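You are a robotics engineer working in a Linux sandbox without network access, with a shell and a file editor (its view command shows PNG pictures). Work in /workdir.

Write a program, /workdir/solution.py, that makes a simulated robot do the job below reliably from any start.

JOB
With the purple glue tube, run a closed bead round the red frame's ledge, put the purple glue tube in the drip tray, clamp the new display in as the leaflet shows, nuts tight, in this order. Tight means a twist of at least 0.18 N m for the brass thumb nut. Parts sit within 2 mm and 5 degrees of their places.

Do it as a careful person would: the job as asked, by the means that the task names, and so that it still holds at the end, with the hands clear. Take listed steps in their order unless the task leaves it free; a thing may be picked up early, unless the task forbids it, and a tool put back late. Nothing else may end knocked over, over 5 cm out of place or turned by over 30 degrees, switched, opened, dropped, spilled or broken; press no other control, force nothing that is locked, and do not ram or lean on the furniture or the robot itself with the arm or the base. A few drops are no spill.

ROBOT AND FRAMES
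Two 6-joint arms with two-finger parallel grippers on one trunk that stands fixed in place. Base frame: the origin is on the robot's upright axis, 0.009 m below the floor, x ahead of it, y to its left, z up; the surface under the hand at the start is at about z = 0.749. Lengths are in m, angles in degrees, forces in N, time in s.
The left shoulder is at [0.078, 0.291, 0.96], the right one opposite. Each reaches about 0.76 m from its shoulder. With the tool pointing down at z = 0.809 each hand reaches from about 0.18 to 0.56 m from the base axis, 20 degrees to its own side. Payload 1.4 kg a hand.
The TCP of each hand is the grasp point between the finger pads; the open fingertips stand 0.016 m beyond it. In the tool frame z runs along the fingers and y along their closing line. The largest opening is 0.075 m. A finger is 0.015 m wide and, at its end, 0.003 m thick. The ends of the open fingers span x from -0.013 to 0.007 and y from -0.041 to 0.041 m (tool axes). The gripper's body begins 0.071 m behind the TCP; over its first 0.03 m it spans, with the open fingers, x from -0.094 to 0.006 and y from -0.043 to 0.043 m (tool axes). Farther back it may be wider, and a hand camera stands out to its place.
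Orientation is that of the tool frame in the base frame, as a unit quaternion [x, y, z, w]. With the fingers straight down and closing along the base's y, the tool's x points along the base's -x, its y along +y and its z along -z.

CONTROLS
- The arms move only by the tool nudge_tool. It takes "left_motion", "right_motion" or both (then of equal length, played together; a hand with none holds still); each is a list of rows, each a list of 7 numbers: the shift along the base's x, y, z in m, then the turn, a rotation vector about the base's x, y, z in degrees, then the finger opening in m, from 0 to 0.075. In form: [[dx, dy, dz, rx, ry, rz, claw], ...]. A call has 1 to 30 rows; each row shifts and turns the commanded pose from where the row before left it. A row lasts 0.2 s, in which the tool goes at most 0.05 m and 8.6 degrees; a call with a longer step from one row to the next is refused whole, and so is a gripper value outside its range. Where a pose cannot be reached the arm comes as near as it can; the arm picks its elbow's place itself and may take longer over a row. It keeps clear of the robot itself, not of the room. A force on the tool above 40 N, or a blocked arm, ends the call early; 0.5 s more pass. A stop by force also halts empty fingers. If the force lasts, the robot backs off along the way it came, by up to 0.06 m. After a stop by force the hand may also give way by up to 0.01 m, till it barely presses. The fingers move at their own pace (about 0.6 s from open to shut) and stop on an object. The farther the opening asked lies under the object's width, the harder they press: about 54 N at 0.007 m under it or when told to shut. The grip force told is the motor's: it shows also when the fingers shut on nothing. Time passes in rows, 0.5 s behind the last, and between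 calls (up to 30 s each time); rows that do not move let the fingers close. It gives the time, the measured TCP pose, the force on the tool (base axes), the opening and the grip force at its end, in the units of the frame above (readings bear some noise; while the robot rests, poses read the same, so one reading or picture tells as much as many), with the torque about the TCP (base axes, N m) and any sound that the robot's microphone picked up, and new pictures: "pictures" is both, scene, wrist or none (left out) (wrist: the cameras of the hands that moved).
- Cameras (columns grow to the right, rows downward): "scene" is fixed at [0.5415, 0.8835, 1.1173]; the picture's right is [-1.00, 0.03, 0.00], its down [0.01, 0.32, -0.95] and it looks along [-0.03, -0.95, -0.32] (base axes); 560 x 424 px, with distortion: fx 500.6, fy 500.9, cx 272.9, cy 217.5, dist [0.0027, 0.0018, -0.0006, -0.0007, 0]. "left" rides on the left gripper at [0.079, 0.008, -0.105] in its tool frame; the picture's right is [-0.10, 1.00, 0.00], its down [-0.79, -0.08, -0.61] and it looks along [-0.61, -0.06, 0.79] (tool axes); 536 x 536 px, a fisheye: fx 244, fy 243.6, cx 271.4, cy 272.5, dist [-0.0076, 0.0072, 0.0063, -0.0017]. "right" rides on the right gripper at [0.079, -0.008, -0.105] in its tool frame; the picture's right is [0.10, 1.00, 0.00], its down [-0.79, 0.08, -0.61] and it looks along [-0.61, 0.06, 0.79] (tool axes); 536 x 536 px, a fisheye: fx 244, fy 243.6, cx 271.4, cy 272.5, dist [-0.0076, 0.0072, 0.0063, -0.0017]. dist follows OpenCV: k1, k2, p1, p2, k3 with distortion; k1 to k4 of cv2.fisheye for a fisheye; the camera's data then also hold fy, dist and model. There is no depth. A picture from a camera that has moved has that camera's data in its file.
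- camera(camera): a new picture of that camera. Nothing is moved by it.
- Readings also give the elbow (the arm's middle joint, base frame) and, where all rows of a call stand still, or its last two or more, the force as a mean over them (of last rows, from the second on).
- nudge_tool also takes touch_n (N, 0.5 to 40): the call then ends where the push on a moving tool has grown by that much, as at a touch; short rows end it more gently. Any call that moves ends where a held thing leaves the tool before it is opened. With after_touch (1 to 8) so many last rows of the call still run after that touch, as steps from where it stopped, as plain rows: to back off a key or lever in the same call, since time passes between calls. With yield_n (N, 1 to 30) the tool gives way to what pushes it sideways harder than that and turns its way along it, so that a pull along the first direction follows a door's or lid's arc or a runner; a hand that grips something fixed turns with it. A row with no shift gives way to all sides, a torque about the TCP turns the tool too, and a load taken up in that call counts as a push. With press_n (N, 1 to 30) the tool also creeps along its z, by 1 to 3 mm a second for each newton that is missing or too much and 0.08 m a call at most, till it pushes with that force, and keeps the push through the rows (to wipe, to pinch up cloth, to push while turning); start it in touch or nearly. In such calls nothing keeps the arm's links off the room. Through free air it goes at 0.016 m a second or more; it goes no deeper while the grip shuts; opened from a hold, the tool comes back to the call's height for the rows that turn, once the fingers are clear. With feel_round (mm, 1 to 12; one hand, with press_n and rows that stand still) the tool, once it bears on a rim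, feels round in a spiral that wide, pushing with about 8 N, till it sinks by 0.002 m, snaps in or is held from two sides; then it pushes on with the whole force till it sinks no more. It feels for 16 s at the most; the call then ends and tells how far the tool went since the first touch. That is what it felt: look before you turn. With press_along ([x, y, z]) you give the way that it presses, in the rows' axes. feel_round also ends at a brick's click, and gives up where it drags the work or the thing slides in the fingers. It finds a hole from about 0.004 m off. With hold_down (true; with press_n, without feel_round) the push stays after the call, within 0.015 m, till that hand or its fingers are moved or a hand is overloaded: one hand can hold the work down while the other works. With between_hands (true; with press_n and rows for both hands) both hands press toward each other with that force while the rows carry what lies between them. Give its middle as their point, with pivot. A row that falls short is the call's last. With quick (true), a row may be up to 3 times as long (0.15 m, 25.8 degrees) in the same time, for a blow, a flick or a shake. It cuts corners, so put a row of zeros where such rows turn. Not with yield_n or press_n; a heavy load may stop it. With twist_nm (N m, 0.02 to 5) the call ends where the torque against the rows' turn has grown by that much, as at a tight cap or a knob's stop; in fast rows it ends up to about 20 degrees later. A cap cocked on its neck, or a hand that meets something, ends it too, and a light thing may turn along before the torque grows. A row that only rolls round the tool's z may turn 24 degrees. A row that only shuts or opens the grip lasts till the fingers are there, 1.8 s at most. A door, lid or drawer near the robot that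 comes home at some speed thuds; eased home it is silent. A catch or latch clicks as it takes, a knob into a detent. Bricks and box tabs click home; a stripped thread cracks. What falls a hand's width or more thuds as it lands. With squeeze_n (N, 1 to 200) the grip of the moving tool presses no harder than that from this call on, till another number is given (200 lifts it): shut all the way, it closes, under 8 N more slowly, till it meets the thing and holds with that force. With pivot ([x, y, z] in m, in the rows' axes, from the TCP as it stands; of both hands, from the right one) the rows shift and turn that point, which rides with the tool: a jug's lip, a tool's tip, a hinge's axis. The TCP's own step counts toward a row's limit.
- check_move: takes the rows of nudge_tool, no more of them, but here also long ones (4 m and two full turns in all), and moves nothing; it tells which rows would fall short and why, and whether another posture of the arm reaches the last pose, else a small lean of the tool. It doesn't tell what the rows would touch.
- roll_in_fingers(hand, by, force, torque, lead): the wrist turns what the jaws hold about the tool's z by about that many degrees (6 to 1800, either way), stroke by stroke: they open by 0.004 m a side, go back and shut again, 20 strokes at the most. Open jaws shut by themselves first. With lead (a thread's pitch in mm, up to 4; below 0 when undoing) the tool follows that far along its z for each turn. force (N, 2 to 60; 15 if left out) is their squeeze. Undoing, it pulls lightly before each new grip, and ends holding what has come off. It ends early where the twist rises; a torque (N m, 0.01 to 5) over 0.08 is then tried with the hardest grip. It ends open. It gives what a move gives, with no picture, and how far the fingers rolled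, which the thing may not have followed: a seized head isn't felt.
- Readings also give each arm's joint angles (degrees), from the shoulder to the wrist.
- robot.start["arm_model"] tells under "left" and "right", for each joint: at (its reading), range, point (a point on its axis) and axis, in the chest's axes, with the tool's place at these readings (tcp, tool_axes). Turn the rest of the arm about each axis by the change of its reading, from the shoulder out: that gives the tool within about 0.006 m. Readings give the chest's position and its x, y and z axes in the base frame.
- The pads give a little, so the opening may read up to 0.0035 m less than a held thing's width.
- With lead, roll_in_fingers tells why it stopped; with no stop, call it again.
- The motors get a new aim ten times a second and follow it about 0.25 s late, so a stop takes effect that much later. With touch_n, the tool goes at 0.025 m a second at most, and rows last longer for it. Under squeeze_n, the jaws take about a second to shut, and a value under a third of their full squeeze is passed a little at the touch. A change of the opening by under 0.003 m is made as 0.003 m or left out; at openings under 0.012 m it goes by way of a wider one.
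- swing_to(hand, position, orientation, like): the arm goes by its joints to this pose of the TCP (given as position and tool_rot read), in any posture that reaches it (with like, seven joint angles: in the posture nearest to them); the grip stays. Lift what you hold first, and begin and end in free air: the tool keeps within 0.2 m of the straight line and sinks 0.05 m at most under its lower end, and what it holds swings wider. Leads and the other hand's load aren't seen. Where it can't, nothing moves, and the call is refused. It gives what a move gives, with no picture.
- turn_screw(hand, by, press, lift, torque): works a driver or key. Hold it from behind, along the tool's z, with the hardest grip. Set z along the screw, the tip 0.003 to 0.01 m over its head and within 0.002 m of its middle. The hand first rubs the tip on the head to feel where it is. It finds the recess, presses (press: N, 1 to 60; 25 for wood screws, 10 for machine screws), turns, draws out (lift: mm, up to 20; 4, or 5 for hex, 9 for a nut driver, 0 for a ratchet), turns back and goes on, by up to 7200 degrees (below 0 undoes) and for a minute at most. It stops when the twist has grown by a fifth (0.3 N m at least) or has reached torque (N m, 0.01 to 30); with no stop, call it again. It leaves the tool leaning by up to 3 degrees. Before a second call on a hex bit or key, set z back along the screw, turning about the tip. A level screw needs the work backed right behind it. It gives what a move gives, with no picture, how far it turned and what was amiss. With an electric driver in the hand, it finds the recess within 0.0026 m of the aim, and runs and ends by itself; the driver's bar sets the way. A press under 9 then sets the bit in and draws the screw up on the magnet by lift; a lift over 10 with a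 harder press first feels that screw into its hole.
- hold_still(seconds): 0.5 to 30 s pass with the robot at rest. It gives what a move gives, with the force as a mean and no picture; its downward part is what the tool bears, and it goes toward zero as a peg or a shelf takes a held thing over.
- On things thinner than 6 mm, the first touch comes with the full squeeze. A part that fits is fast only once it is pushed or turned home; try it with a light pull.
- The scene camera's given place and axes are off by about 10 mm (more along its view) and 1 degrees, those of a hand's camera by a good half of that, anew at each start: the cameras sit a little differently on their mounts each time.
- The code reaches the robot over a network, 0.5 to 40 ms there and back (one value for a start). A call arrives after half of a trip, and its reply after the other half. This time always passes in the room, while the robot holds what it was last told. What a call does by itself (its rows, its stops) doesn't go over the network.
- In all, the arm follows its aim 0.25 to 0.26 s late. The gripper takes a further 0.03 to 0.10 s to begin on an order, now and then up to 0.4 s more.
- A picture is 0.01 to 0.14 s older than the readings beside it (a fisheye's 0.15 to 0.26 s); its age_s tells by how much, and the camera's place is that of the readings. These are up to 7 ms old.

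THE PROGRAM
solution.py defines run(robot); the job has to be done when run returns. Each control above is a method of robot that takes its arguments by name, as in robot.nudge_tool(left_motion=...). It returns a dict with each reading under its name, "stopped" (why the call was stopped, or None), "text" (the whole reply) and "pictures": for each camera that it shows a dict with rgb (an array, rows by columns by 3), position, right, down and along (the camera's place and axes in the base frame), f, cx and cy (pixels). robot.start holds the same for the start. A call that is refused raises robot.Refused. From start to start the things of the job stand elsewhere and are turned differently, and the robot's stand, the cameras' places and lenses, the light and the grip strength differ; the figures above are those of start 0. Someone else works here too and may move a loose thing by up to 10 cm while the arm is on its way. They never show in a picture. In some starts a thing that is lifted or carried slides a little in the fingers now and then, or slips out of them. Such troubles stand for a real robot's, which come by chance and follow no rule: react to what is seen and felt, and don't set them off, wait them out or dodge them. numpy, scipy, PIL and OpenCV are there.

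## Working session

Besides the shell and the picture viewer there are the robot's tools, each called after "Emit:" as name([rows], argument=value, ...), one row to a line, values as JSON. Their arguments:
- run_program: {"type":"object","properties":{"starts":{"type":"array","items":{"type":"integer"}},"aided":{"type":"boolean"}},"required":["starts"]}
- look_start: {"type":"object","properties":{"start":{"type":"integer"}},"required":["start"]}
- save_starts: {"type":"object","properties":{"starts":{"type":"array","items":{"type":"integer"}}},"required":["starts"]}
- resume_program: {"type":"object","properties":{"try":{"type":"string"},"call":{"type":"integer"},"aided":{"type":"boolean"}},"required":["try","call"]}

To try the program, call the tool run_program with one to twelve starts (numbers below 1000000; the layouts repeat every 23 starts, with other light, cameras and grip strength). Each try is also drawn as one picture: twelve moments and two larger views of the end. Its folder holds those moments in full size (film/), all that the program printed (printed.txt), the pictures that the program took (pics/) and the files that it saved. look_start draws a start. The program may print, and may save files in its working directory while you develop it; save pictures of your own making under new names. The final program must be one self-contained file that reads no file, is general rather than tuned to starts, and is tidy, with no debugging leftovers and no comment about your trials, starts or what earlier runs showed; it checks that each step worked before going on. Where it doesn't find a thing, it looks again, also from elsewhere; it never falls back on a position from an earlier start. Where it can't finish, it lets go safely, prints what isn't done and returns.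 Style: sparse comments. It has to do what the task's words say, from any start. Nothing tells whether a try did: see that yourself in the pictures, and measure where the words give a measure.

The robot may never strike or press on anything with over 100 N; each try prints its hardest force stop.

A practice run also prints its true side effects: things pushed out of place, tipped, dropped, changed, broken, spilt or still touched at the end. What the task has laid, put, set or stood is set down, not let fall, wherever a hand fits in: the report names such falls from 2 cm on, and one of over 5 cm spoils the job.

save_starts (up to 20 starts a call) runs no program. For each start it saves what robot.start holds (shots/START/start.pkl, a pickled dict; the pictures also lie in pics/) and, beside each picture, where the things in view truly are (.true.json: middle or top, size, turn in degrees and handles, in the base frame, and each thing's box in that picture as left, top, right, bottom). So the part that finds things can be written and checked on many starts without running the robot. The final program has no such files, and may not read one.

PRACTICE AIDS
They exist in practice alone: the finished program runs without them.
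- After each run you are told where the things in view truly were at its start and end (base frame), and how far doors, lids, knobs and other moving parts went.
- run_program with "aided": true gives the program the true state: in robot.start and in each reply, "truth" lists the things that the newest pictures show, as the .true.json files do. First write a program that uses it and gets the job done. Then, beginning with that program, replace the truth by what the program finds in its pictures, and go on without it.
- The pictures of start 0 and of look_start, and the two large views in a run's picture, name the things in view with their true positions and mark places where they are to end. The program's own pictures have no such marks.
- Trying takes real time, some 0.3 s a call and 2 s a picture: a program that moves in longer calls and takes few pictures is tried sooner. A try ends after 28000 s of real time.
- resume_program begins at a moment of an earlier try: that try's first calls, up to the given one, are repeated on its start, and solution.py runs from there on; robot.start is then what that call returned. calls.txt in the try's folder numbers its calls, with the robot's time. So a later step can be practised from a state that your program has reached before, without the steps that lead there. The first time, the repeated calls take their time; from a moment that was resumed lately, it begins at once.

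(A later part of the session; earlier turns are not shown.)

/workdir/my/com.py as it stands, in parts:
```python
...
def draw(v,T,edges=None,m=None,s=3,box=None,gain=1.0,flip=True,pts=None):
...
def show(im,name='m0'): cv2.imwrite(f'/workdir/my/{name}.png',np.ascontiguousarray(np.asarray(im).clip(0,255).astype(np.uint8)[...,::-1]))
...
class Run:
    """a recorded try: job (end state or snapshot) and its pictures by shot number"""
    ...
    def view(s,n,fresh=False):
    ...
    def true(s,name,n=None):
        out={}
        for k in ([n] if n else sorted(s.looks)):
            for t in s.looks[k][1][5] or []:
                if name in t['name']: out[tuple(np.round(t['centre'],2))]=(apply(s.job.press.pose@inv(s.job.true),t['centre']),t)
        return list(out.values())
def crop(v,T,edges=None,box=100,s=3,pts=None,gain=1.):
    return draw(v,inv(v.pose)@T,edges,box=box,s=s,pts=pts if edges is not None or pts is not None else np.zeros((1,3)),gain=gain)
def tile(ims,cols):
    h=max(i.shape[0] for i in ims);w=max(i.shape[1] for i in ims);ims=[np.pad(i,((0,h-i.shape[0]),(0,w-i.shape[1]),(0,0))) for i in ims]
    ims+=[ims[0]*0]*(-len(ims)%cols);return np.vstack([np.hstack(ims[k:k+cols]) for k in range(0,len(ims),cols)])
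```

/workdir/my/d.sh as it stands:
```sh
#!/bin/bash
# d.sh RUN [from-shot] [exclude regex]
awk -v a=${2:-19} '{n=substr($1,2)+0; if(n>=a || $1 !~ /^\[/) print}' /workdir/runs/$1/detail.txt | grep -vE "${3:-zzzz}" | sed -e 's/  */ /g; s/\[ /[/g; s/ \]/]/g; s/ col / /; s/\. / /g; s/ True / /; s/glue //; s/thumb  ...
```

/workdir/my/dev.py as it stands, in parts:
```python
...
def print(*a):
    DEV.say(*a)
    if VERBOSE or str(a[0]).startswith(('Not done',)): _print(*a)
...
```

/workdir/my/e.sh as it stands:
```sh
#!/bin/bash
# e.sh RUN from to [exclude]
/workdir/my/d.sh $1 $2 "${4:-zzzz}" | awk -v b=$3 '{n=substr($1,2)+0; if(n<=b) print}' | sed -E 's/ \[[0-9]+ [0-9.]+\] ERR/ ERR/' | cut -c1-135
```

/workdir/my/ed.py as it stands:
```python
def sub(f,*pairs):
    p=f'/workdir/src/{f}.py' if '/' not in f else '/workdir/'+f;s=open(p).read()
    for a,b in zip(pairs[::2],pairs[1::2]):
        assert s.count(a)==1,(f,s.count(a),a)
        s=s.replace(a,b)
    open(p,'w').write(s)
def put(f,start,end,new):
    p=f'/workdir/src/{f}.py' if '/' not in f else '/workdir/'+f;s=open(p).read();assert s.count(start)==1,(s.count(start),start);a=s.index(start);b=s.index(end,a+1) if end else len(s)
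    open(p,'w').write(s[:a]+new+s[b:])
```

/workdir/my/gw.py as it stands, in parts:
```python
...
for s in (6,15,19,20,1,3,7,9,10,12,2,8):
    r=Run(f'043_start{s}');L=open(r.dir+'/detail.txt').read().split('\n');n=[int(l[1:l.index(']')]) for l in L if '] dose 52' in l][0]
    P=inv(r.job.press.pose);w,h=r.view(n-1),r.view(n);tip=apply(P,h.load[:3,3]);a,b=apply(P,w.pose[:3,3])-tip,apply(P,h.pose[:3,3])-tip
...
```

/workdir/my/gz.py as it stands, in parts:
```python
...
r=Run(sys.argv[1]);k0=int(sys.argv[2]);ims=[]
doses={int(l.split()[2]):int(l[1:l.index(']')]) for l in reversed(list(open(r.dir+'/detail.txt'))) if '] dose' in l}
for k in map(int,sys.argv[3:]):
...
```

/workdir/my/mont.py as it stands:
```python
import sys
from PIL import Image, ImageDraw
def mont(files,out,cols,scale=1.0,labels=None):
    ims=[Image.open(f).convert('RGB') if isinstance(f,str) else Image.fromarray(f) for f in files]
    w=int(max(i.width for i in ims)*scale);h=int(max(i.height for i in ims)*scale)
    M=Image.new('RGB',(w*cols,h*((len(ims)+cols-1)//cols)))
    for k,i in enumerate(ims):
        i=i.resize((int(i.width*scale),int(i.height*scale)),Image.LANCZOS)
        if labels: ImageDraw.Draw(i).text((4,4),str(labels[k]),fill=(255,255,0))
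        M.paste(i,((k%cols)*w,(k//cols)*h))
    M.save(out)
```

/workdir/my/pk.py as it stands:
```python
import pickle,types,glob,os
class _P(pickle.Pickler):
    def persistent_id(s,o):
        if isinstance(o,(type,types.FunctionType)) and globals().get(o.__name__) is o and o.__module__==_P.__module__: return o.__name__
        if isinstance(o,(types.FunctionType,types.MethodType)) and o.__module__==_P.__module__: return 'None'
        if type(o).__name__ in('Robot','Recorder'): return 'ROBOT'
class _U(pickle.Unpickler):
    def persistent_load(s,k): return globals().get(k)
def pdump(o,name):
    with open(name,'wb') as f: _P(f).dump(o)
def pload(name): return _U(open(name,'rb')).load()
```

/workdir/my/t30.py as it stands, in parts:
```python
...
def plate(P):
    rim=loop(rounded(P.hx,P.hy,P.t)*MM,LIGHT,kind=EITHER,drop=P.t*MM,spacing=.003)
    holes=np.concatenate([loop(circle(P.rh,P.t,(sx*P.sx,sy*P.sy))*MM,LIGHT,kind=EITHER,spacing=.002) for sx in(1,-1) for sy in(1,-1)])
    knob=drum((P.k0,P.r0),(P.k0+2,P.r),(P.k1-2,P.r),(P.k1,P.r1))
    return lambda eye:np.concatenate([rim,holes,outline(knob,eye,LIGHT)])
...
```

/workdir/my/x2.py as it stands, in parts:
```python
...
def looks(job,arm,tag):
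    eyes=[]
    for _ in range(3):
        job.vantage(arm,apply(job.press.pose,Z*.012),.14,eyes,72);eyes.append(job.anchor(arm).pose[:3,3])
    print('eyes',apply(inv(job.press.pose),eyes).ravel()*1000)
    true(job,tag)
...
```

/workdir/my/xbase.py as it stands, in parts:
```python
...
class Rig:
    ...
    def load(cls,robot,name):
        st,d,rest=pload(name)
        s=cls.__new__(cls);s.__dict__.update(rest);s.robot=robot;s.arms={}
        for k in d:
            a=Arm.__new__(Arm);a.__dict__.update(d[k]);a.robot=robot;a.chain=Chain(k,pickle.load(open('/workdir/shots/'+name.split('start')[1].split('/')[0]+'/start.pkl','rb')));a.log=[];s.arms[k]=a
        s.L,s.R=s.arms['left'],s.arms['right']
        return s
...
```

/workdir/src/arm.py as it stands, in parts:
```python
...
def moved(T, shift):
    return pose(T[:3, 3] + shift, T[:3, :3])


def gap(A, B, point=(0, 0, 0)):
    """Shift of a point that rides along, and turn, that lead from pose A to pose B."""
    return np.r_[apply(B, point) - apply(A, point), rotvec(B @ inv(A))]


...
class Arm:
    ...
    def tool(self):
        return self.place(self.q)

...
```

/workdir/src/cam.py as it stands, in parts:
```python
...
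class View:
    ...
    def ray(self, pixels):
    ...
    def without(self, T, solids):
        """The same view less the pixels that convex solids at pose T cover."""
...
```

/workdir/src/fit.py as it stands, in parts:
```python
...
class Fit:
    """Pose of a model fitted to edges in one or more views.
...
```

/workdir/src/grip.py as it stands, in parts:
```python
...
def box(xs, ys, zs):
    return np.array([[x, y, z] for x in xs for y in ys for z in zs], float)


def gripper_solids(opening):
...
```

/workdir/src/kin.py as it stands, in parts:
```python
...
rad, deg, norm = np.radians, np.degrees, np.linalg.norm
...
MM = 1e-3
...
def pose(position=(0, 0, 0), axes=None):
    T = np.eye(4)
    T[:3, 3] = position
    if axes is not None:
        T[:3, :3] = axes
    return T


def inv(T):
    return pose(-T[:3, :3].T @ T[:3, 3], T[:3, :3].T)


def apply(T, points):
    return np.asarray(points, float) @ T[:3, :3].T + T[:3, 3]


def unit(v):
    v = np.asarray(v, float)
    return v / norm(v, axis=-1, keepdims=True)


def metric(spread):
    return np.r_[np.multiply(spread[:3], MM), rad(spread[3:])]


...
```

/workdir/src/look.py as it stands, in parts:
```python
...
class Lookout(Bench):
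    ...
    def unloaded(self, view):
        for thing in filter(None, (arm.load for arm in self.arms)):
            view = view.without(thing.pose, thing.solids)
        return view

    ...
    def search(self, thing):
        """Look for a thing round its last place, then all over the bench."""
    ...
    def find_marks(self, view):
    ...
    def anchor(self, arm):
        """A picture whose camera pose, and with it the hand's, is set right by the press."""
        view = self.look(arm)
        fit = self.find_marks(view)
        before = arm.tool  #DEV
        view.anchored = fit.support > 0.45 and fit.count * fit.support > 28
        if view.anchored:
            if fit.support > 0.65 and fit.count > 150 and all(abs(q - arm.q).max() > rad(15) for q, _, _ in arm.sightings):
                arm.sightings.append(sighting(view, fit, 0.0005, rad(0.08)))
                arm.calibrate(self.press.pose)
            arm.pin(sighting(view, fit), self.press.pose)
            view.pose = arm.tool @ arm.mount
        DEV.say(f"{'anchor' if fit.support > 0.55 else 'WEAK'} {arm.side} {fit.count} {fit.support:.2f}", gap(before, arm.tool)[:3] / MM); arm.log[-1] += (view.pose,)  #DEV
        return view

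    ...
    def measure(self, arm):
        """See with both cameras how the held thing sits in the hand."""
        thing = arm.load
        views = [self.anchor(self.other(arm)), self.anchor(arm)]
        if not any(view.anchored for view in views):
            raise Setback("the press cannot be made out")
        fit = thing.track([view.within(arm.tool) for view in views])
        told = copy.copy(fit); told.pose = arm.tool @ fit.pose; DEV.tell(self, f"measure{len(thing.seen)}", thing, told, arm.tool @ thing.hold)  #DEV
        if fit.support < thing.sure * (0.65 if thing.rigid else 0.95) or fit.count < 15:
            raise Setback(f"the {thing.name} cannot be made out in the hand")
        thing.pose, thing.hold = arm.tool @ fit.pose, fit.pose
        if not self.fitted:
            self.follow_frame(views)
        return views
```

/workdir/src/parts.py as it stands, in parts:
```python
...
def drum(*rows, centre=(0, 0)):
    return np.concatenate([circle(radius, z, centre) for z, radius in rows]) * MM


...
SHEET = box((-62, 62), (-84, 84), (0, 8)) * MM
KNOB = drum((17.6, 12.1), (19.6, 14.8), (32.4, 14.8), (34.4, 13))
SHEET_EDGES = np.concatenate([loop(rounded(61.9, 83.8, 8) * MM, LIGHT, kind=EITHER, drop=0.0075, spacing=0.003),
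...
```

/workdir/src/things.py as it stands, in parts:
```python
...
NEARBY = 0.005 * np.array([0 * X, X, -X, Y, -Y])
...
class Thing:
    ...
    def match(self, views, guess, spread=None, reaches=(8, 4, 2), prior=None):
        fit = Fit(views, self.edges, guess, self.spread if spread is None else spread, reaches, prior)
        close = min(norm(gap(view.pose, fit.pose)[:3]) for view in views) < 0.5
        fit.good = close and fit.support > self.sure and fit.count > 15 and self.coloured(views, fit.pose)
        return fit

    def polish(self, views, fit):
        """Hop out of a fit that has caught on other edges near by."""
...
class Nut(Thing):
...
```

```bash
cd /workdir && my/e.sh 043_start20 305 326 "anchor"; echo; my/e.sh 043_start12 284 326 "anchor|align|measure"
```

```text
[305] refit pad 257 0.79 d [-0 -0 0.5 -0 0.7 -0.1] at [-0.3 0 8 1.1 0.1 180.] ERR [-0.2 0 -0.]
[305] check pad [0 0 0.5 0.1 -0.7 -0.1]
[305] == step 4 the pad onto the display 1347.1 cpu 109
[305] choose plate right cost 0.9 q [6 59 -24 35 1 0.]
[306] refit plate 256 0.91 d [-2.9 2.6 0.6 0.3 0.5 -0.] at [167.1 -286.2 -2.2 -0.9 8.1 -0.4] ERR [-0.7 1.5 -1.2]
[307] refit plate 284 0.94 d [0 -0.7 0.8 -0 0.1 0.3] at [167.2 -286.9 -1.4 -0.9 8.1 -0.] ERR [-0.6 0.8 -0.4]
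[308] refit plate 247 0.89 d [0 -0.5 0.3 -0.1 -0 -0.1] at [167.3 -287.4 -1.1 -1 8.1 -0.2] ERR [-0.6 0.4 -0.1]
[308] gripped plate 0.0294 30.2
[308] bring cost 0.0 [47 48 -12 32 -18 37.]
[310] measure2 plate 353 0.71 d [2.3 -0.9 -2.4 -0.9 -0.8 -0.3] at [2.6 -5 53.7 -0.7 -0.8 -0.6] ERR [0.1 0.2 -0.1]
[312] measure4 plate 352 0.69 d [0.1 -0.1 -0.1 -0.1 0 -0.] at [0.5 -0.2 46 0.1 -0.4 0.1] ERR [-0.6 0.7 0.2]
[314] measure2 plate 355 0.69 d [1.1 -1.9 -2.5 0.2 1.1 -0.1] at [-0.3 1.3 38.8 0.2 0.6 -0.2] ERR [-0.1 1.2 1.]
[314] align [0.5 -2.9 -0.8 -0.3 -0.9 0.7]
[316] measure2 plate 320 0.61 d [1.9 -1.9 -3.1 -0.5 0.9 -0.5] at [-0.2 -0.9 36.4 -0.6 1.5 -0.5] ERR [0.2 1.3 0.6]
[316] align [0.5 1.9 1.6 0.7 -2.3 1.6]
[318] measure4 plate 269 0.51 False d [0.3 -0.3 -0.6 -0.1 0.1 -0.1] at [-2.2 2.1 39.1 -0.2 0.8 0.3] ERR [0.1 2.3 1.3]
[318] align [4.5 -5 -1.1 0.3 -1.2 -0.9]
[320] measure6 plate 277 0.53 False d [0.2 -0.2 -0.4 -0.1 0.1 -0.1] at [-0.2 1 38.1 -0.6 0.1 -0.1] ERR [-0.2 2.2 1.3]
[320] align [0.2 -2.3 -0.1 0.8 -0.2 0.2]
[322] measure8 plate 321 0.61 d [-0.1 0.1 0.1 -0 0 -0.] at [0.9 -0.8 36.1 -0.7 0.2 -0.2] ERR [0.9 0.5 -0.7]
[322] align [-1.8 1.8 1.9 1 -0.4 0.7]
[324] measure2 plate 351 0.67 d [-2.8 2.2 3.5 0.4 -0.3 0.4] at [-0.2 -1.8 37.2 -0.4 0.2 0.1] ERR [0.8 -0.6 -1.6]
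[324] align [0.7 3.9 0.8 0.5 -0.4 -0.5]
[324] Setback: the plate does not come to rest over its place.
[324] choose plate right cost 0.0 q False
[324] bring cost 0.0 [47 46 -10 30 -18 37.]
[326] measure4 plate 375 0.72 d [-0.2 0.5 0.9 0 -0.6 0.1] at [0.3 -1.7 53.8 -0.4 -0.2 -0.1] ERR [1.2 -1.5 -2.]

[294] refit pad 295 0.91 d [-2.5 0.1 0.2 0.1 0.4 0.8] at [-2.1 -0.1 7.8 -0.6 0.2 -179.2] ERR [-0.1 0.1 -0.2]
[294] check pad [2.5 0.2 0.2 -0.1 -0.4 0.8]
[294] Setback: the pad does not sit right.
[294] choose pad left cost 1.6 q [-19 57 -19 47 -14 -103.]
[295] refit pad 135 0.68 d [1 0.5 0.1 -0.4 0 0.] at [-1.2 0.5 7.8 -0.6 -0.5 -179.1] ERR [0.8 0.8 -0.2]
[296] refit pad 133 1.00 d [-0.1 0.1 1.6 0 -0.3 -0.] at [-1.3 0.6 9.4 -0.2 -0.4 -179.2] ERR [0.7 0.9 1.4]
[297] refit pad 129 0.97 d [-0 -0.7 0.2 -0.1 -0 0.] at [-1.3 -0.1 9.6 -0.1 -0.5 -179.2] ERR [0.7 0.2 1.6]
[297] gripped pad 0.0537 19.9
[297] bring cost 0.8 [-19 57 -19 47 -15 -102.]
[307] refit pad 299 0.92 d [0.1 -0.3 0.4 0.2 0 0.2] at [0.5 -0.2 7.9 -0.1 0.3 -179.8] ERR [-0.5 -0.3 -0.1]
[307] check pad [-0.2 0.3 0.4 -0.2 -0.1 0.2]
[307] == step 4 the pad onto the display 1757.1 cpu 116
[307] choose plate right cost 2.4 q [17 63 -28 20 -27 37.]
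[308] refit plate 298 0.99 d [-2.6 2 2 0 -0.1 0.4] at [163.3 -231.2 -3.3 2.5 4.1 61.3] ERR [-3.8 -0.1 -1.1]
[309] refit plate 277 0.91 d [-0.4 -0.8 0 0.1 0.4 -0.4] at [163 -232.1 -3.2 2.8 4.4 60.9] ERR [-3.9 -1 -1.1]
[310] refit plate 244 0.82 d [0.4 -0.5 0.5 0.1 -0.1 -0.] at [163.5 -232.5 -2.7 2.8 4.3 60.9] ERR [-3.5 -1.4 -0.6]
[310] gripped plate 0.0291 38.9
[310] bring cost 0.8 [31 58 -30 33 39 -50.]
[318] thread [-1.4 -2.1 -10.8]
[322] thread [-0.2 -0.1 -7.2]
[324] refit plate 365 0.64 d [5 -1.4 -0.5 -1.5 -0.5 -1.8] at [5.2 -0.7 15 -1 2.2 178.2] ERR [5.1 -1.3 -0.8]
[324] check plate [-5.2 0.7 -0.5 1.4 0.6 -1.8]
[324] Setback: the plate does not sit right.
[324] choose plate left cost 0.6 q [-28 57 -28 47 9 -38.]
[325] refit plate 263 0.87 d [-4.5 2 0.2 0.8 0.4 1.9] at [0.5 0.7 15.3 0.3 -1.1 -179.9] ERR [0.6 -0.1 -0.5]
[326] refit plate 217 0.77 d [1.6 0.1 1 0.6 0.8 0.1] at [2.1 1 16.3 -1 -0.3 -179.8] ERR [2.4 0.1 0.5]
```

```bash
cd /workdir && my/e.sh 043_start20 309 326 | grep -E "anchor|WEAK" | paste - - ; echo; my/e.sh 043_start12 311 324 | grep -E "anchor|WEAK" | paste - -; my/e.sh 043_start12 285 294 "anchor"; cat my/wk.py
```

```text
[309] anchor left 256 0.66 [1.2 -0.9 -0.7]	[310] anchor right 286 0.72 [-0.8 -1.1 1.6]
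[311] anchor left 198 0.73 [-0 -0.1 -0.1]	[312] anchor right 182 0.76 [-0 0.2 0.5]
[313] anchor left 162 0.79 [-0.1 -0.2 0.3]	[314] anchor right 117 0.74 [-1.6 3.4 2.8]
[315] anchor left 159 0.80 [-0 -0 -0.]	[316] anchor right 101 0.70 [-2 1.1 1.8]
[317] anchor left 157 0.78 [0 -0.1 -0.1]	[318] anchor right 109 0.74 [-2.5 2.8 1.7]
[319] anchor left 154 0.79 [-0 -0.1 -0.1]	[320] anchor right 128 0.74 [-0.4 0.9 0.7]
[321] anchor left 152 0.78 [-0.1 0.1 0.3]	[322] anchor right 121 0.76 [0.7 -1.4 -2.2]
[323] anchor left 158 0.79 [0.1 -0.1 -0.1]	[324] anchor right 126 0.80 [2.8 -3.5 -4.5]
[325] anchor left 263 0.68 [-0.2 -0.9 -0.5]	[326] anchor right 284 0.76 [0.9 -1.6 -2.]

[311] anchor left 335 0.80 [-0.1 -1.3 1.3]	[312] anchor right 246 0.75 [-1.6 -0.5 -0.4]
[313] anchor left 192 0.83 [-0.4 -0.6 0.2]	[314] anchor right 219 0.78 [0.1 0.2 0.3]
[315] anchor left 138 0.90 [0.5 0 -0.6]	[316] anchor right 131 0.74 [-0.1 -0.1 -1.1]
[317] anchor left 119 0.99 [0.1 0.1 -0.1]	[318] anchor right 86 0.65 [0.7 -1.2 -0.4]
[319] anchor left 117 1.00 [0 0 0.]	[320] anchor right 90 0.74 [0.5 0.2 -0.2]
[321] anchor left 118 0.97 [0 0 -0.1]	[322] anchor right 141 0.83 [0.1 0.4 -0.4]
[323] anchor left 118 1.00 [0 0 0.1]	[324] anchor right 85 0.62 [4.3 -0.1 -0.4]
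[286] measure4 pad 241 0.89 d [-0 -0 -0 0 -0 -0.] at [2 -0.4 16.6 -0.3 0 179.8] ERR [-0.1 0.4 -0.4]
[288] measure6 pad 222 0.80 d [-0 -0.1 0.2 -0 -0.1 -0.] at [-0.2 -0.2 7.4 -0.9 0.2 -179.9] ERR [-0.2 -0.2 -0.6]
[288] align [1.1 0.3 2.7 -0.2 -0.5 -0.1]
[290] measure8 pad 233 0.85 d [0 -0.1 0.1 -0.1 -0.1 -0.] at [0.1 0.7 9.8 -0.3 0.8 -179.8] ERR [0.2 -0.3 -0.2]
[290] align [0.2 -1.4 -0.3 -0.7 -0.1 -0.2]
[292] measure8 pad 242 0.89 d [0 -0 0.1 -0 -0 -0.] at [0.1 -0.1 9.8 0.2 0.2 -179.9] ERR [0.1 -0.1 -0.2]
[292] align [0.5 0.2 -0.3 -0.1 0.1 -0.1]
[294] refit pad 295 0.91 d [-2.5 0.1 0.2 0.1 0.4 0.8] at [-2.1 -0.1 7.8 -0.6 0.2 -179.2] ERR [-0.1 0.1 -0.2]
[294] check pad [2.5 0.2 0.2 -0.1 -0.4 0.8]
[294] Setback: the pad does not sit right.
[294] choose pad left cost 1.6 q [-19 57 -19 47 -14 -103.]
import sys; sys.path.insert(0,'my')
from com import *
r=Run(sys.argv[1],sys.argv[2]);job=r.job;ims=[]
for n in map(int,sys.argv[3:]):
    v=r.view(n);f=job.find_marks(v);print(f.count,f.support)
    ims.append(draw(v,inv(v.pose)@f.pose,job.marks,f.matches[0],2,380))
show(tile(ims,2))
```

```bash
cd /workdir && cat > my/wk2.py <<'E'
import sys; sys.path.insert(0,'my')
from com import *
ims=[]
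for a in sys.argv[1:]:
    name,snap,n,ref=a.split(':');r=Run(name,snap);job=r.job;v=r.view(int(n));job.plate.pose=r.view(int(ref)).load;job.plate.hand=v.arm
    f=job.find_marks(v);print(f.count,f.support,np.sqrt(np.diag(f.cover))/metric(np.ones(6)))
    ims.append(draw(f.matches[0].view,inv(v.pose)@f.pose,job.marks,f.matches[0],2,380,1.3))
show(tile(ims,2))
E
python my/wk2.py 043_start20:s4:318:318 043_start12:s4:324:322
```

```text
127 0.7016574585635359 [0.35 0.18 0.42 0.25 0.72 0.16]
117 0.5571428571428572 [0.1  0.52 0.19 0.12 0.14 0.07]
```

View /workdir/my/m0.png

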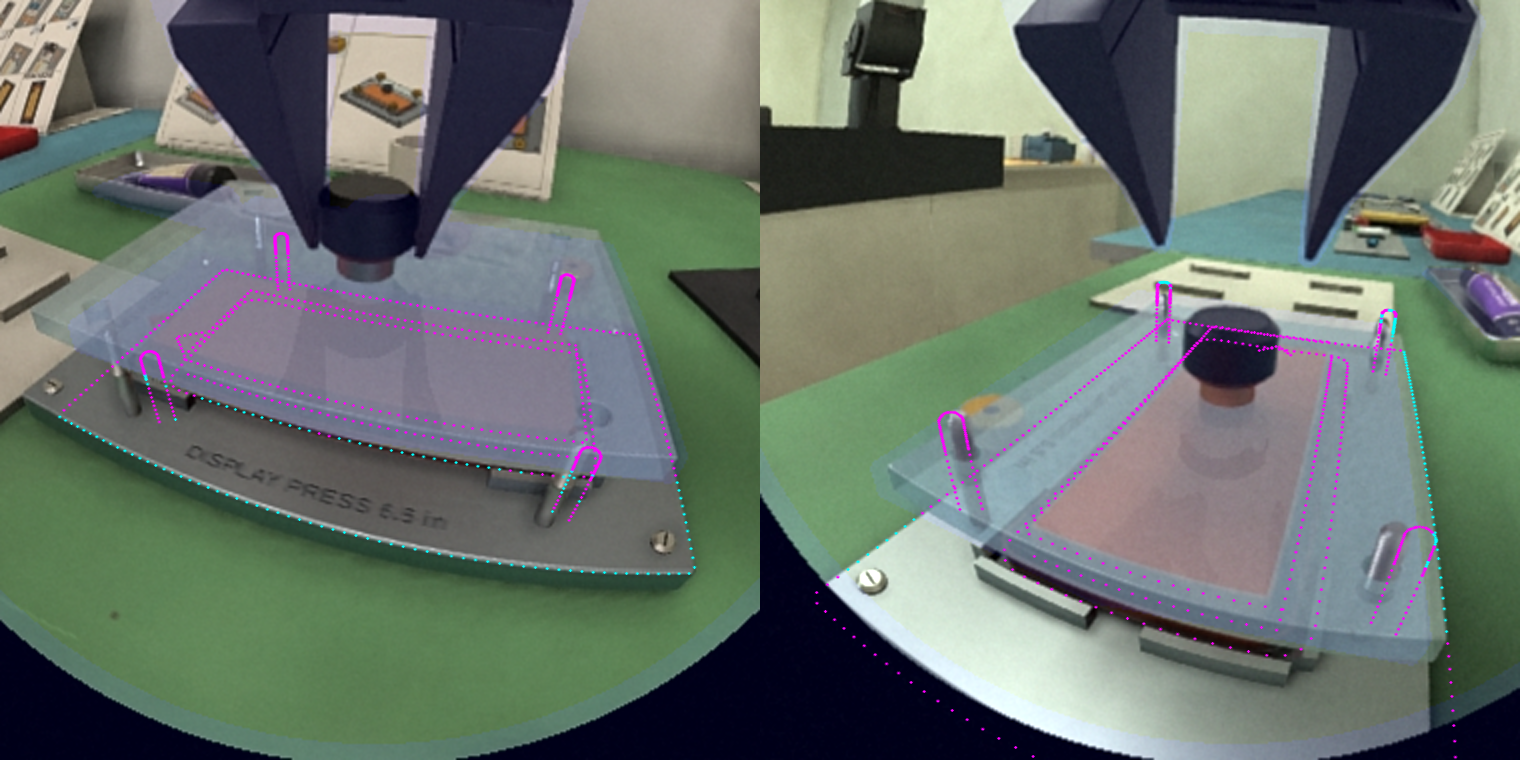

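```bash
cd /workdir && cat > my/pm.py <<'E'
import sys,re; sys.path.insert(0,'my')
from com import *
RIMS=[box(xs,ys,(0,8))*MM for s in (1,-1) for xs,ys in (((60*s,63*s),(-84,84)),((-62,62),(82*s,85*s)))]
for s in (1,3,6,7,12,15,19,20):
    r=Run(f'043_start{s}','s4');job=r.job;E={0:[],1:[]}
    ns=[int(l[1:l.index(']')]) for l in open(r.dir+'/detail.txt') if re.search('measure. press',l)][:10]
    for n in ns:
        own=r.view(n);tr=r.true('clear',n)
        if not tr: continue
        job.plate.pose=own.load;job.plate.hand=own.arm
        for m in (n-1,n):
          v=r.view(m,True);pf=job.plate.polish([v],job.plate.match([v],v.pose@inv(r.view(m).pose)@own.load,(3,3,3,2,2,2),(6,3,2)));job.plate.pose=pf.pose
          for k,sol in enumerate(([SHEET,KNOB],RIMS+[KNOB])):
            job.plate.solids=sol;f=job.find_marks(v)
            p=apply(job.press.pose@inv(f.pose)@pf.pose,Z*.0172)
            E[k].append([m==n,f.count,f.support*100,*(p-tr[0][0])*1000])
    for k in E:
        e=np.array(E[k]);o=e[e[:,0]>0];w=e[e[:,0]==0]
        print(s,k,'own n%d s%d min%d'%(*np.median(o[:,1:3],0),o[:,2].min()),norm(o[:,3:],axis=1).round(1),'| watch n%d s%d min%d err %.1f'%(*np.median(w[:,1:3],0),w[:,2].min(),np.median(norm(w[:,3:],axis=1))))
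E
python my/pm.py
```

```text
1 0 own n111 s99 min94 [0.5 0.9 1.8 1.  0.5 1.  0.9] | watch n203 s90 min85 err 1.3
1 1 own n335 s60 min56 [0.3 0.9 0.7 0.8 0.5 1.2 0.7] | watch n371 s64 min60 err 1.3
3 0 own n147 s64 min59 [0.6 0.8 1.1 0.8 0.9 0.6 1.6 0.8 1.4 1.9] | watch n134 s93 min83 err 1.2
3 1 own n210 s58 min43 [0.6 0.8 1.1 0.7 1.1 0.6 1.4 0.8 1.4 1.9] | watch n353 s64 min58 err 1.3
6 0 own n76 s100 min96 [1.4 1.4 1.  1.2 1.2 0.5 1.4 0.7 1.1 1. ] | watch n160 s83 min79 err 1.3
6 1 own n427 s68 min65 [1.3 0.5 0.9 1.5 1.3 0.3 1.9 0.6 1.1 0.8] | watch n366 s66 min60 err 1.6
7 0 own n78 s93 min76 [0.9 1.4 1.5 1.4 1.1 1.5] | watch n218 s87 min76 err 1.5
7 1 own n268 s50 min46 [1.  2.9 1.2 0.5 0.9 1. ] | watch n370 s66 min61 err 1.3
12 0 own n97 s79 min51 [0.7 0.7 1.3 1.5 6.8 2.3 1.1 1.1 1.1 0.6] | watch n177 s89 min80 err 1.2
12 1 own n303 s54 min47 [0.7 0.6 1.2 1.4 1.3 1.9 0.7 0.7 1.1 1.2] | watch n379 s63 min54 err 1.1
15 0 own n117 s80 min72 [2.3 1.7 1.3 1.2 2.2 1.7 2.2 2.2] | watch n57 s100 min98 err 1.1
15 1 own n275 s53 min42 [2.  1.7 1.3 1.2 2.1 1.6 2.1 2.2] | watch n396 s65 min58 err 0.9
19 0 own n86 s74 min55 [1.4 0.7 1.1 1.2 1.3 2.8 2.5 1.9 1.  4.7] | watch n136 s95 min85 err 2.0
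19 1 own n282 s58 min50 [1.5 0.7 1.1 1.2 0.8 1.4 0.8 1.7 1.1 7.5] | watch n303 s60 min56 err 0.6
20 0 own n126 s78 min71 [ 4.1  3.5  4.6  3.8 10.8  1.1  3.1  6.5  1.5  1.1] | watch n160 s77 min66 err 4.0
20 1 own n286 s56 min48 [ 1.3  1.8  5.5  5.6 14.6  9.2  6.6  3.9  1.1  1.4] | watch n339 s55 min52 err 2.3
```

```bash
cd /workdir && cat > my/pm2.py <<'E'
import sys,re; sys.path.insert(0,'my')
from com import *
RIMS=[box(xs,ys,(0,8))*MM for s in (1,-1) for xs,ys in (((60*s,63*s),(-84,84)),((-62,62),(82*s,85*s)))]
ims=[]
for s,n,ref in ((20,312,312),(20,314,314),(12,324,322)):
    r=Run(f'043_start{s}','s4');job=r.job
    v=r.view(n);v.pose=r.looks[n][1][3];job.plate.pose=r.view(ref).load;job.plate.hand=v.arm
    for k,sol in enumerate(([SHEET,KNOB],RIMS+[KNOB])):
        w=v.without(job.plate.pose,sol)
        for sp,re_ in ((.2,(3,2)),(1,(6,3,2))):
            f=Fit([w],job.marks,job.press.pose,np.repeat([5,1],3)*sp,re_)
            print(s,n,k,sp,f.count,round(f.support,2),gap(f.pose,job.press.pose,apply(inv(job.press.pose),v.tool[:3,3]))/metric(np.ones(6)))
            if n==314 and sp<1: ims.append(draw(w,inv(v.pose)@f.pose,job.marks,f.matches[0],2,380,1.3)[150:640])
        job.plate.solids=sol;f=job.find_marks(v);print('   ',f.count,round(f.support,2),gap(f.pose,job.press.pose,apply(inv(job.press.pose),v.tool[:3,3]))/metric(np.ones(6)))
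show(tile(ims,2))
E
python my/pm2.py
```

```text
20 312 0 0.2 176 0.75 [-0.07  0.04  0.42  0.16 -0.03  0.23]
20 312 0 1 182 0.76 [ 0.32 -0.29  0.46  0.5   0.4   0.4 ]
    182 0.76 [ 0.32 -0.29  0.46  0.5   0.4   0.4 ]
20 312 1 0.2 341 0.56 [ 1.29 -0.58 -1.93 -0.19 -0.08 -0.07]
20 312 1 1 335 0.56 [ 1.14 -0.44 -2.17 -0.37 -0.37 -0.16]
    335 0.56 [ 1.14 -0.44 -2.17 -0.37 -0.37 -0.16]
20 314 0 0.2 105 0.66 [-0.27  0.89  0.41  0.04  0.01 -0.04]
20 314 0 1 105 0.66 [-0.8   1.42  0.86 -0.16 -0.43 -0.14]
    117 0.74 [-1.18  5.83  2.24 -1.65 -0.23 -0.94]
20 314 1 0.2 175 0.33 [-0.07  1.13  0.19 -0.05  0.13 -0.06]
20 314 1 1 279 0.53 [ 1.29  0.29 -2.87 -0.69 -0.16 -0.44]
    293 0.56 [ 1.14 -0.68 -2.81 -0.28 -0.24 -0.19]
12 324 0 0.2 85 0.9 [-0.63  0.65 -0.43  0.17 -0.1   0.16]
12 324 0 1 75 0.69 [-2.97  2.12 -1.11 -0.81 -1.86 -0.66]
    82 0.66 [-4.36  3.18 -3.08 -0.   -0.95 -0.45]
12 324 1 0.2 195 0.49 [-0.39  0.1  -0.35  0.42  0.1   0.13]
12 324 1 1 193 0.49 [-0.17  0.07 -0.26  0.71  0.28  0.16]
    197 0.51 [-0.19  0.08 -0.28  0.69  0.27  0.18]
```

View /workdir/my/m0.png

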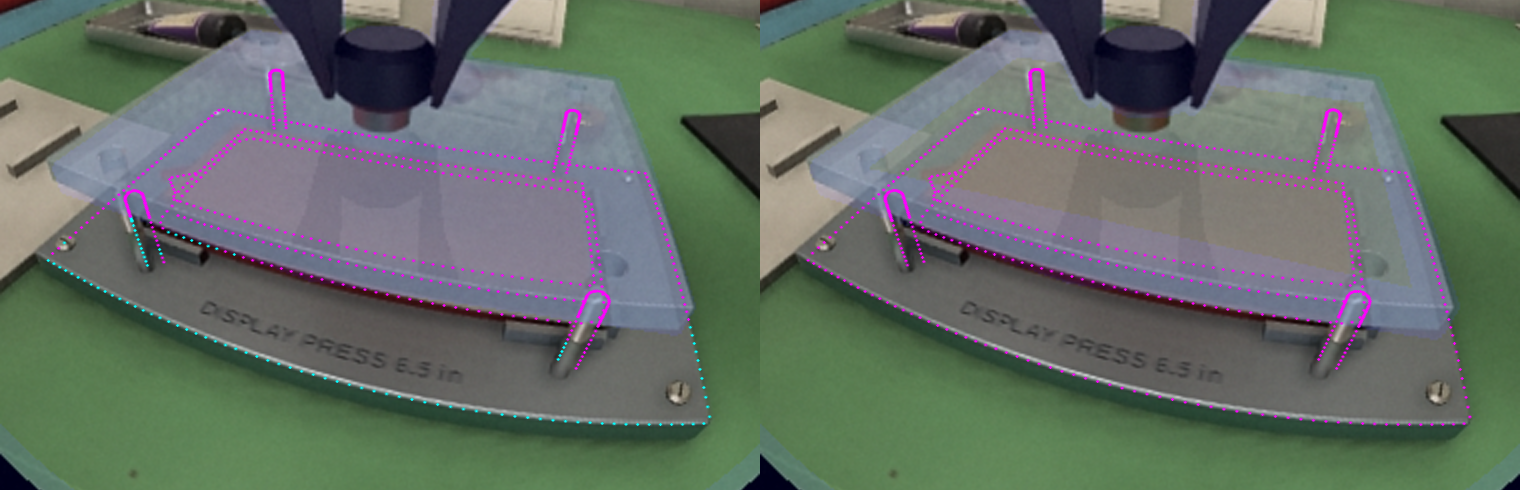

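```bash
cd /workdir && python - <<'E'
import sys; sys.path.insert(0,'my')
from ed import *
sub('parts',"KNOB = drum(","""SHEET_SIDES = [box(xs, ys, (0, 8)) * MM for s in (1, -1) for xs, ys in (((60 * s, 63 * s), (-84, 84)), ((-62, 62), (82 * s, 85 * s)))]
KNOB = drum(""")
sub('look',"""                view = view.without(thing.pose, thing.solids)
        for shifts""","""                view = view.without(thing.pose, [KNOB, *SHEET_SIDES] if thing is self.plate else thing.solids)
        for shifts""","view.anchored = fit.support > 0.45 and fit.count * fit.support > 28","view.anchored = fit.count * fit.support > (28 if fit.support > 0.45 else 75)",
"if fit.support < thing.sure * (0.65 if thing.rigid else 0.95) or","if fit.support < thing.sure * (0.65 if thing.rigid else 1) or")
E
my/e.sh 043_start15 363 372 "anchor"; my/e.sh 043_start15 463 472 "anchor"; my/e.sh 043_start20 420 432 "anchor"
```

```text
[363] measure8 plate 348 0.71 d [0 0.1 0 0 -0 -0.1] at [0.2 0.7 16.2 -0.1 -0.9 -179.7] ERR [-0.7 -0.2 -0.6]
[363] thread [0.2 0.7 -5.8]
[365] refit plate 443 0.75 d [0 1.6 0.1 -0.2 -0.3 0.2] at [-0.1 1.6 15.6 0.4 -0.3 -179.8] ERR [-1.1 0.6 -0.2]
[365] check plate [0.1 -1.6 0.1 0.2 0.3 0.2]
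[365] == step 5 the plate over the studs 2057.0 cpu 138
[365] choose nut right cost 1.6 q [28 66 -33 34 -15 31.]
[366] refit nut 77 0.80 d [-1.4 -0.4 0.9 1.2 -0 0.] at [82.9 3.2 -11.4 1.2 0 4.7] ERR [-0.1 -0.7 0.6]
[367] refit nut 30 0.31 False d [-0.7 0.2 0.1 0.3 -0.1 -0.1] at [82.3 3.3 -11.3 0.3 -0 4.6] ERR [-0.8 -0.4 0.7]
[367] Setback: the nut is not where it was.
[367] choose nut left cost 0.9 q [-45 40 15 11 21 -41.]
[368] refit nut 7 0.07 False d [5.8 0.7 -0.2 -0 0.1 -0.] at [-79.5 47.7 -13.3 -0 0.1 4.7] ERR [37.2 -57.7 -1.3]
[368] Setback: the nut is not where it was.
[368] choose nut right cost 1.2 q [-14 32 29 15 24 -49.]
[369] refit nut 67 0.69 d [-0.2 0.9 0.5 -0.5 -0 -0.] at [-24.6 -311.7 -5.2 -0.5 -0.1 4.9] ERR [-0.1 0.6 0.8]
[370] refit nut 77 0.80 d [-1.6 -2.3 0.6 1.3 -0.9 0.2] at [-26 -314.1 -4.5 1.3 -0.9 5.1] ERR [-1.6 -2 1.5]
[370] refit nut 142 0.74 d [2.3 1.3 -1.6 -1.3 -5.3 0.] at [-23.8 -312.7 -6.1 -1.1 -5.3 5.1] ERR [0.1 -0.3 -0.1]
[371] refit nut 84 0.72 d [-0.7 0.4 0.2 0.3 -0.3 -0.] at [-24.5 -312.3 -5.9 0.3 -0.3 5.1] ERR [-0.1 -0.1 0.1]
[371] gripped nut 0.0248 25.7
[371] bring cost 0.4 [33 61 -36 38 2 -1.]
[464] spot nut 281 0.43 d [0 0 0 0 0 0.] at [80.9 7 -5 24.6 17.8 4.7] [-2 1.] ERR [0 0.5 6.]
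[464] choose nut right cost 1.3 q [18 71 -41 39 24 22.]
[465] refit nut 24 0.34 False d [-1.5 -2.6 -0.9 0 -0.1 -0.1] at [79.6 4.3 -5.9 24.7 17.7 4.6] [-2 1.] ERR [-1.3 -2.2 5.1]
[465] Setback: the nut is not where it was.
[469] spot nut 274 0.71 d [0 0 0 1.8 -4.4 0.1] at [83.4 4.3 -12.4 2 -4.3 4.8] ERR [-0.2 0.3 -0.4]
[469] choose nut right cost 1.5 q [29 65 -33 33 -15 31.]
[470] refit nut 75 0.78 d [0.2 -1.5 0.8 1 0 0.] at [83.7 2.8 -11.6 1 0.1 4.7] ERR [0.7 -1.1 0.4]
[471] refit nut 53 0.55 False d [-1.4 1.2 0.1 -0 -0.4 -0.1] at [82.2 3.9 -11.5 0 -0.4 4.6] ERR [-0.9 0.2 0.5]
[471] Setback: the nut is not where it was.
[421] measure8 nut 57 0.56 d [-0 -0.1 0 -0.2 0.3 0.] at [-49.9 -66.4 31.5 -0 1.6 15.3] ERR [1.8 1.4 -4.5]
[421] thread [0.1 -0.4 -6.]
[423] refit nut 28 0.13 False d [5.4 0.6 -2.3 0.1 0.4 -0.] at [-44.7 -65 26.7 0.1 0.4 15.] ERR [0.5 106.6 37.7]
[423] Setback: the nut is not where it was.
[427] spot nut 265 0.69 d [0 0 0 0 0 0.] at [-46.3 -169 2.1 -6 176.7 -16.2] ERR [-0.9 1.3 -0.8]
[427] shunt 6 right [-70.7 70.7 0 29 5 75.]
[428] refit nut 47 0.49 d [0.5 -2.4 0.7 0.4 -0.4 0.1] at [-45.6 -171.4 2.7 -6 176.4 -15.5] ERR [-0.2 -1 -0.1]
[429] refit nut 61 0.87 d [1 0.3 0.9 0.5 -0.2 -0.3] at [-44.7 -171 3.7 -5.6 176.4 -14.8] ERR [0.8 -0.5 0.8]
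[429] refit nut 148 0.89 d [0.1 -0.7 -2.3 13.9 2.2 0.2] at [-44.6 -171.7 1.4 -5.9 179.6 6.6] ERR [0.5 0.4 -1.6]
[430] refit nut 45 0.87 d [-0.2 -0.7 -0.1 -0 0 0.] at [-44.7 -172.4 1.3 -5.9 179.6 6.6] ERR [0.4 -0.3 -1.7]
[430] gripped nut 0.0000 8.1
[430] Setback: the fingers missed the nut.
[430] shunt 6 left [70.7 70.7 0 31.4 12.2 75.]
[431] refit nut 66 0.69 d [0.7 2 0.5 -0.3 -0.6 -0.] at [-44.1 -170.4 1.8 -5.8 179 6.1] ERR [1 1.7 -1.1]
[432] refit nut 65 0.74 d [-2 0.5 1.9 -1.1 0.2 -0.3] at [-46.2 -170.1 3.7 -5.3 179.2 4.4] ERR [-1 1.9 0.7]
[432] refit nut 133 0.72 d [-0.3 -0.2 -0.2 -3.6 -2.5 -0.2] at [-46.5 -170.3 3.5 -5.1 176.6 -1.1] ERR [-1 1.3 0.6]
```

```bash
cd /workdir && my/e.sh 043_start20 412 421 | cut -c1-120 | grep -v "^$" | tail -14; cat > my/t1.py <<'E'
import sys,re; sys.path.insert(0,'my')
from com import *
ims=[]
r=Run('043_start20')
for n in (418,419,420,421):
    ims.append(crop(r.view(n),r.view(n|1).load,nut_edges,80,4,gain=1.3))
r=Run('043_start15')
T=r.job.press.pose@pose([.083,.0035,-.012])
for n in (366,367,465,471):
    ims.append(crop(r.view(n),T,nut_edges,80,4,gain=1.3))
show(tile(ims,4))
E
python my/t1.py
```

```text
[415] measure2 nut 62 0.65 d [4.1 1.9 -4.3 -0.1 0.2 0.] at [-45.7 -64.2 33.6 0.1 0.5 15.8] ERR [1 0.3 -2.4]
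[415] align [-8.8 -2.9 4.9 -0 -0.3 -0.2]
[416] anchor right 494 0.70 [-0 0 0.]
[417] anchor left 365 0.77 [-0.2 0.2 -0.4]
[417] measure4 nut 53 0.56 d [0.8 0.3 -1.3 -0.1 0.3 0.] at [-49.4 -65.2 35.7 0.4 0.6 14.1] ERR [1.3 0.5 -3.3]
[417] align [-1.4 -1.4 2.2 -0.2 -0.4 0.2]
[418] anchor right 513 0.71 [0.1 0.1 -0.]
[419] anchor left 377 0.79 [-0 -0.2 0.1]
[419] measure6 nut 52 0.56 d [0.2 0 -0.4 -0.2 0.3 0.] at [-49.9 -66.1 37.1 -0.3 1.1 13.3] ERR [1.8 0.8 -3.9]
[419] align [-0.1 0.2 0.5 0.2 -0.7 0.3]
[420] anchor right 450 0.71 [-0 0 -0.1]
[421] anchor left 345 0.75 [0.2 -0 0.1]
[421] measure8 nut 57 0.56 d [-0 -0.1 0 -0.2 0.3 0.] at [-49.9 -66.4 31.5 -0 1.6 15.3] ERR [1.8 1.4 -4.5]
[421] thread [0.1 -0.4 -6.]
```

View /workdir/my/m0.png

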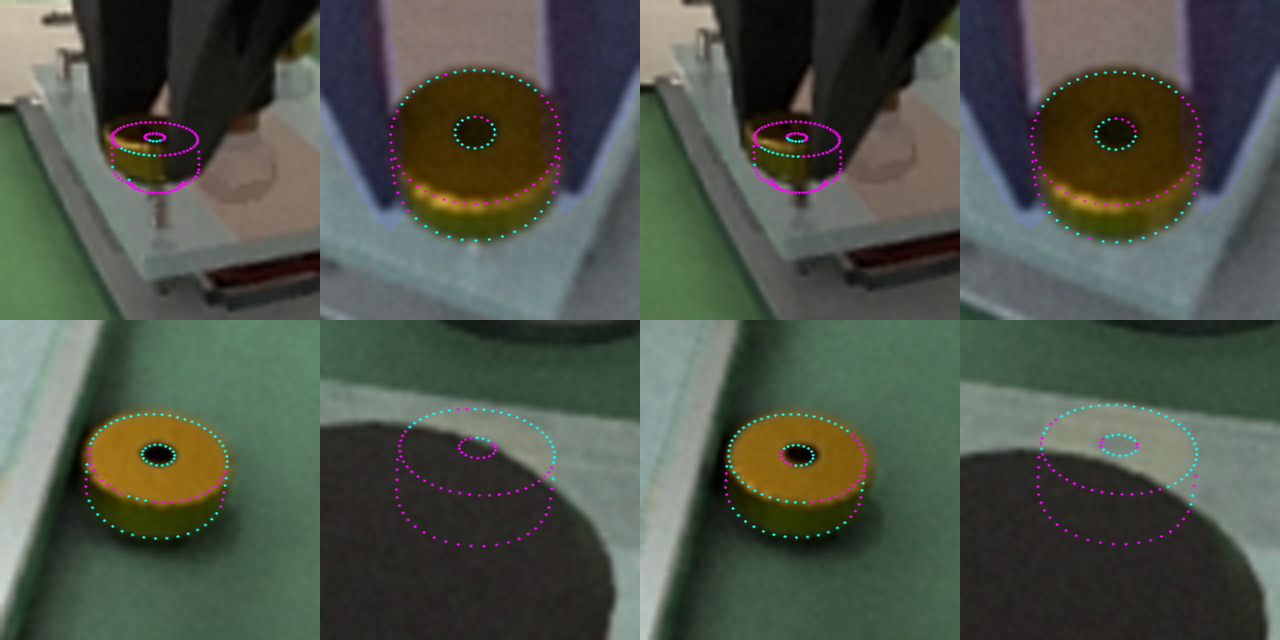

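```bash
cd /workdir && my/e.sh 043_start20 404 415 | cut -c1-120 | grep -v anchor; for s in 1 3 6 7 12 15 19 20; do echo -n "$s: "; grep -E "measure. thumb" runs/043_start$s/detail.txt | sed 's/.*ERR \[//; s/\]//' | awk '{printf "%d", sqrt($1*$1+$2*$2+$3*$3)+.5}'; echo; done
```

```text
[404] gauge nut 41 0.59 d [-0.1 0.4 -0.9 -0 0 33.8] at [50.1 66 28.7 -0 0 3.9] ERR [-0.5 0.3 -1.3]
[405] gauge nut 71 0.73 d [0.1 -0 0.3 -0 0 -0.] at [50.1 66 29 -0 0 3.9] ERR [-0.6 0.2 -1.]
[405] stroke 0 6 2
[405] stroke 0 4 6
[405] stroke 0 3 2
[405] stroke 0 8 3
[405] stroke 0 2 2
[405] stroke 0 4 6
[405] stroke 0 6 4
[405] stroke 0 7 3
[406] gauge nut 69 0.71 d [-0.1 -0 0.2 0 0 -0.] at [49.9 66 24.3 0 0 3.9] ERR [-0.7 0.2 -0.7]
[406] == step 7 nut 1 down to the plate 2283.5 cpu 194
[406] choose nut left cost 0.3 q [-48 45 6 39 -0 -62.]
[407] refit nut 71 0.74 d [0.7 -0.5 0.6 -0.7 0.5 0.] at [-134.7 -76.3 -11.5 -0.7 0.5 3.9] ERR [0.5 -0 -0.5]
[408] refit nut 59 0.84 d [-1.7 -0.6 1.4 0.1 -1 -0.] at [-136.4 -77 -10.2 0.1 -1 3.8] ERR [-1.3 -0.8 0.8]
[408] refit nut 124 0.74 d [1.3 -0.3 -2 -2.6 -0.2 0.] at [-135.1 -77.2 -12.1 -2.6 -0.3 3.8] ERR [0.1 -0.7 -1.1]
[409] refit nut 61 0.64 d [-0.4 0.3 0.1 0 -0.1 0.] at [-135.5 -76.9 -12 0 -0.1 3.9] ERR [-0.3 -0.8 -1.]
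[409] gripped nut 0.0244 31.4
[409] bring cost 0.1 [-39 50 -15 56 0 -65.]
[411] measure2 nut 49 0.59 d [-3.4 -1.6 3.9 0 -0.1 0.] at [-50.6 -63.8 59.9 -0.1 -0.5 15.2] ERR [-2.9 -1.2 1.9]
[413] measure4 nut 56 0.65 d [-0.2 -0.2 0.4 -0.1 -0 -0.] at [-47.8 -67.4 44.3 -0.5 -0.4 15.2] ERR [-3.3 -2 2.3]
[415] measure2 nut 62 0.65 d [4.1 1.9 -4.3 -0.1 0.2 0.] at [-45.7 -64.2 33.6 0.1 0.5 15.8] ERR [1 0.3 -2.4]
[415] align [-8.8 -2.9 4.9 -0 -0.3 -0.2]
1: 2222211111122122222
3: 22221111111111111121122
6: 01011022221110112221
7: 21222111212211111
12: 111111212221223233331111110
15: 12124222113323232222
19: 1111111111111111010
20: 2101144344511123122221111
```

```bash
cd /workdir && cat > my/t2.py <<'E'
import sys,re; sys.path.insert(0,'my')
from com import *
ims=[]
for a in sys.argv[1:]:
  s,*ns=a.split(':');r=Run('043_start'+s);nut=Nut()
  for n in map(int,ns):
    own=r.view(n);w=r.view(n-1).without(own.tool,gripper_solids(own.opening))
    c=min((t[0] for t in r.true('nut',n)),key=lambda c:norm(c-own.load[:3,3]));T=pose(c-Z*.007);ray=unit(c-own.pose[:3,3])
    row=[[],[]]
    for d in range(-6,7,1):
        f=max((nut.match([own],moved(T,ray*d*MM+.25*sh),(.5,.5,.5,.5,.5,.01),(2,2)) for sh in NEARBY),key=counted);P=moved(f.pose,ray*(d*MM-ray@(f.pose-T)[:3,3]))
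        for k,v in enumerate((own,w)): row[k].append(nut.match([v],P,[.001]*6,(2,)).count)
        if d==0: ims+=[crop(v,P,nut_edges,64,5,gain=1.6) for v in (w,own)]
    print(s,n,np.array(row[0]),np.array(row[1]),'angle',deg(math.acos(abs(unit((w.pose[:3,3]-c)*[1,1,0])@own.tool[:3,1]))).round())
show(tile(ims[:8],4))
E
python my/t2.py 20:411:413:415:419
```

```text
20 411 [33 33 34 34 34 36 27 29 37 38 45 45 45] [ 4 13 14 13  7  5 13 11  7  7  7  6  8] angle 47.0
20 413 [28 29 30 30 26 28 32 35 40 45 44 42 41] [ 7 10 15 21 19 19 22  5  2  7  9 11  9] angle 48.0
20 415 [30 34 35 34 35 36 35 40 48 49 49 49 48] [ 4  7  9 16 14 14 24 21 15 13 11 11  7] angle 48.0
20 419 [28 30 34 34 33 33 35 34 42 47 48 47 46] [ 6 10 12 17 11  8 14  5  3  5  6  4  5] angle 45.0
```

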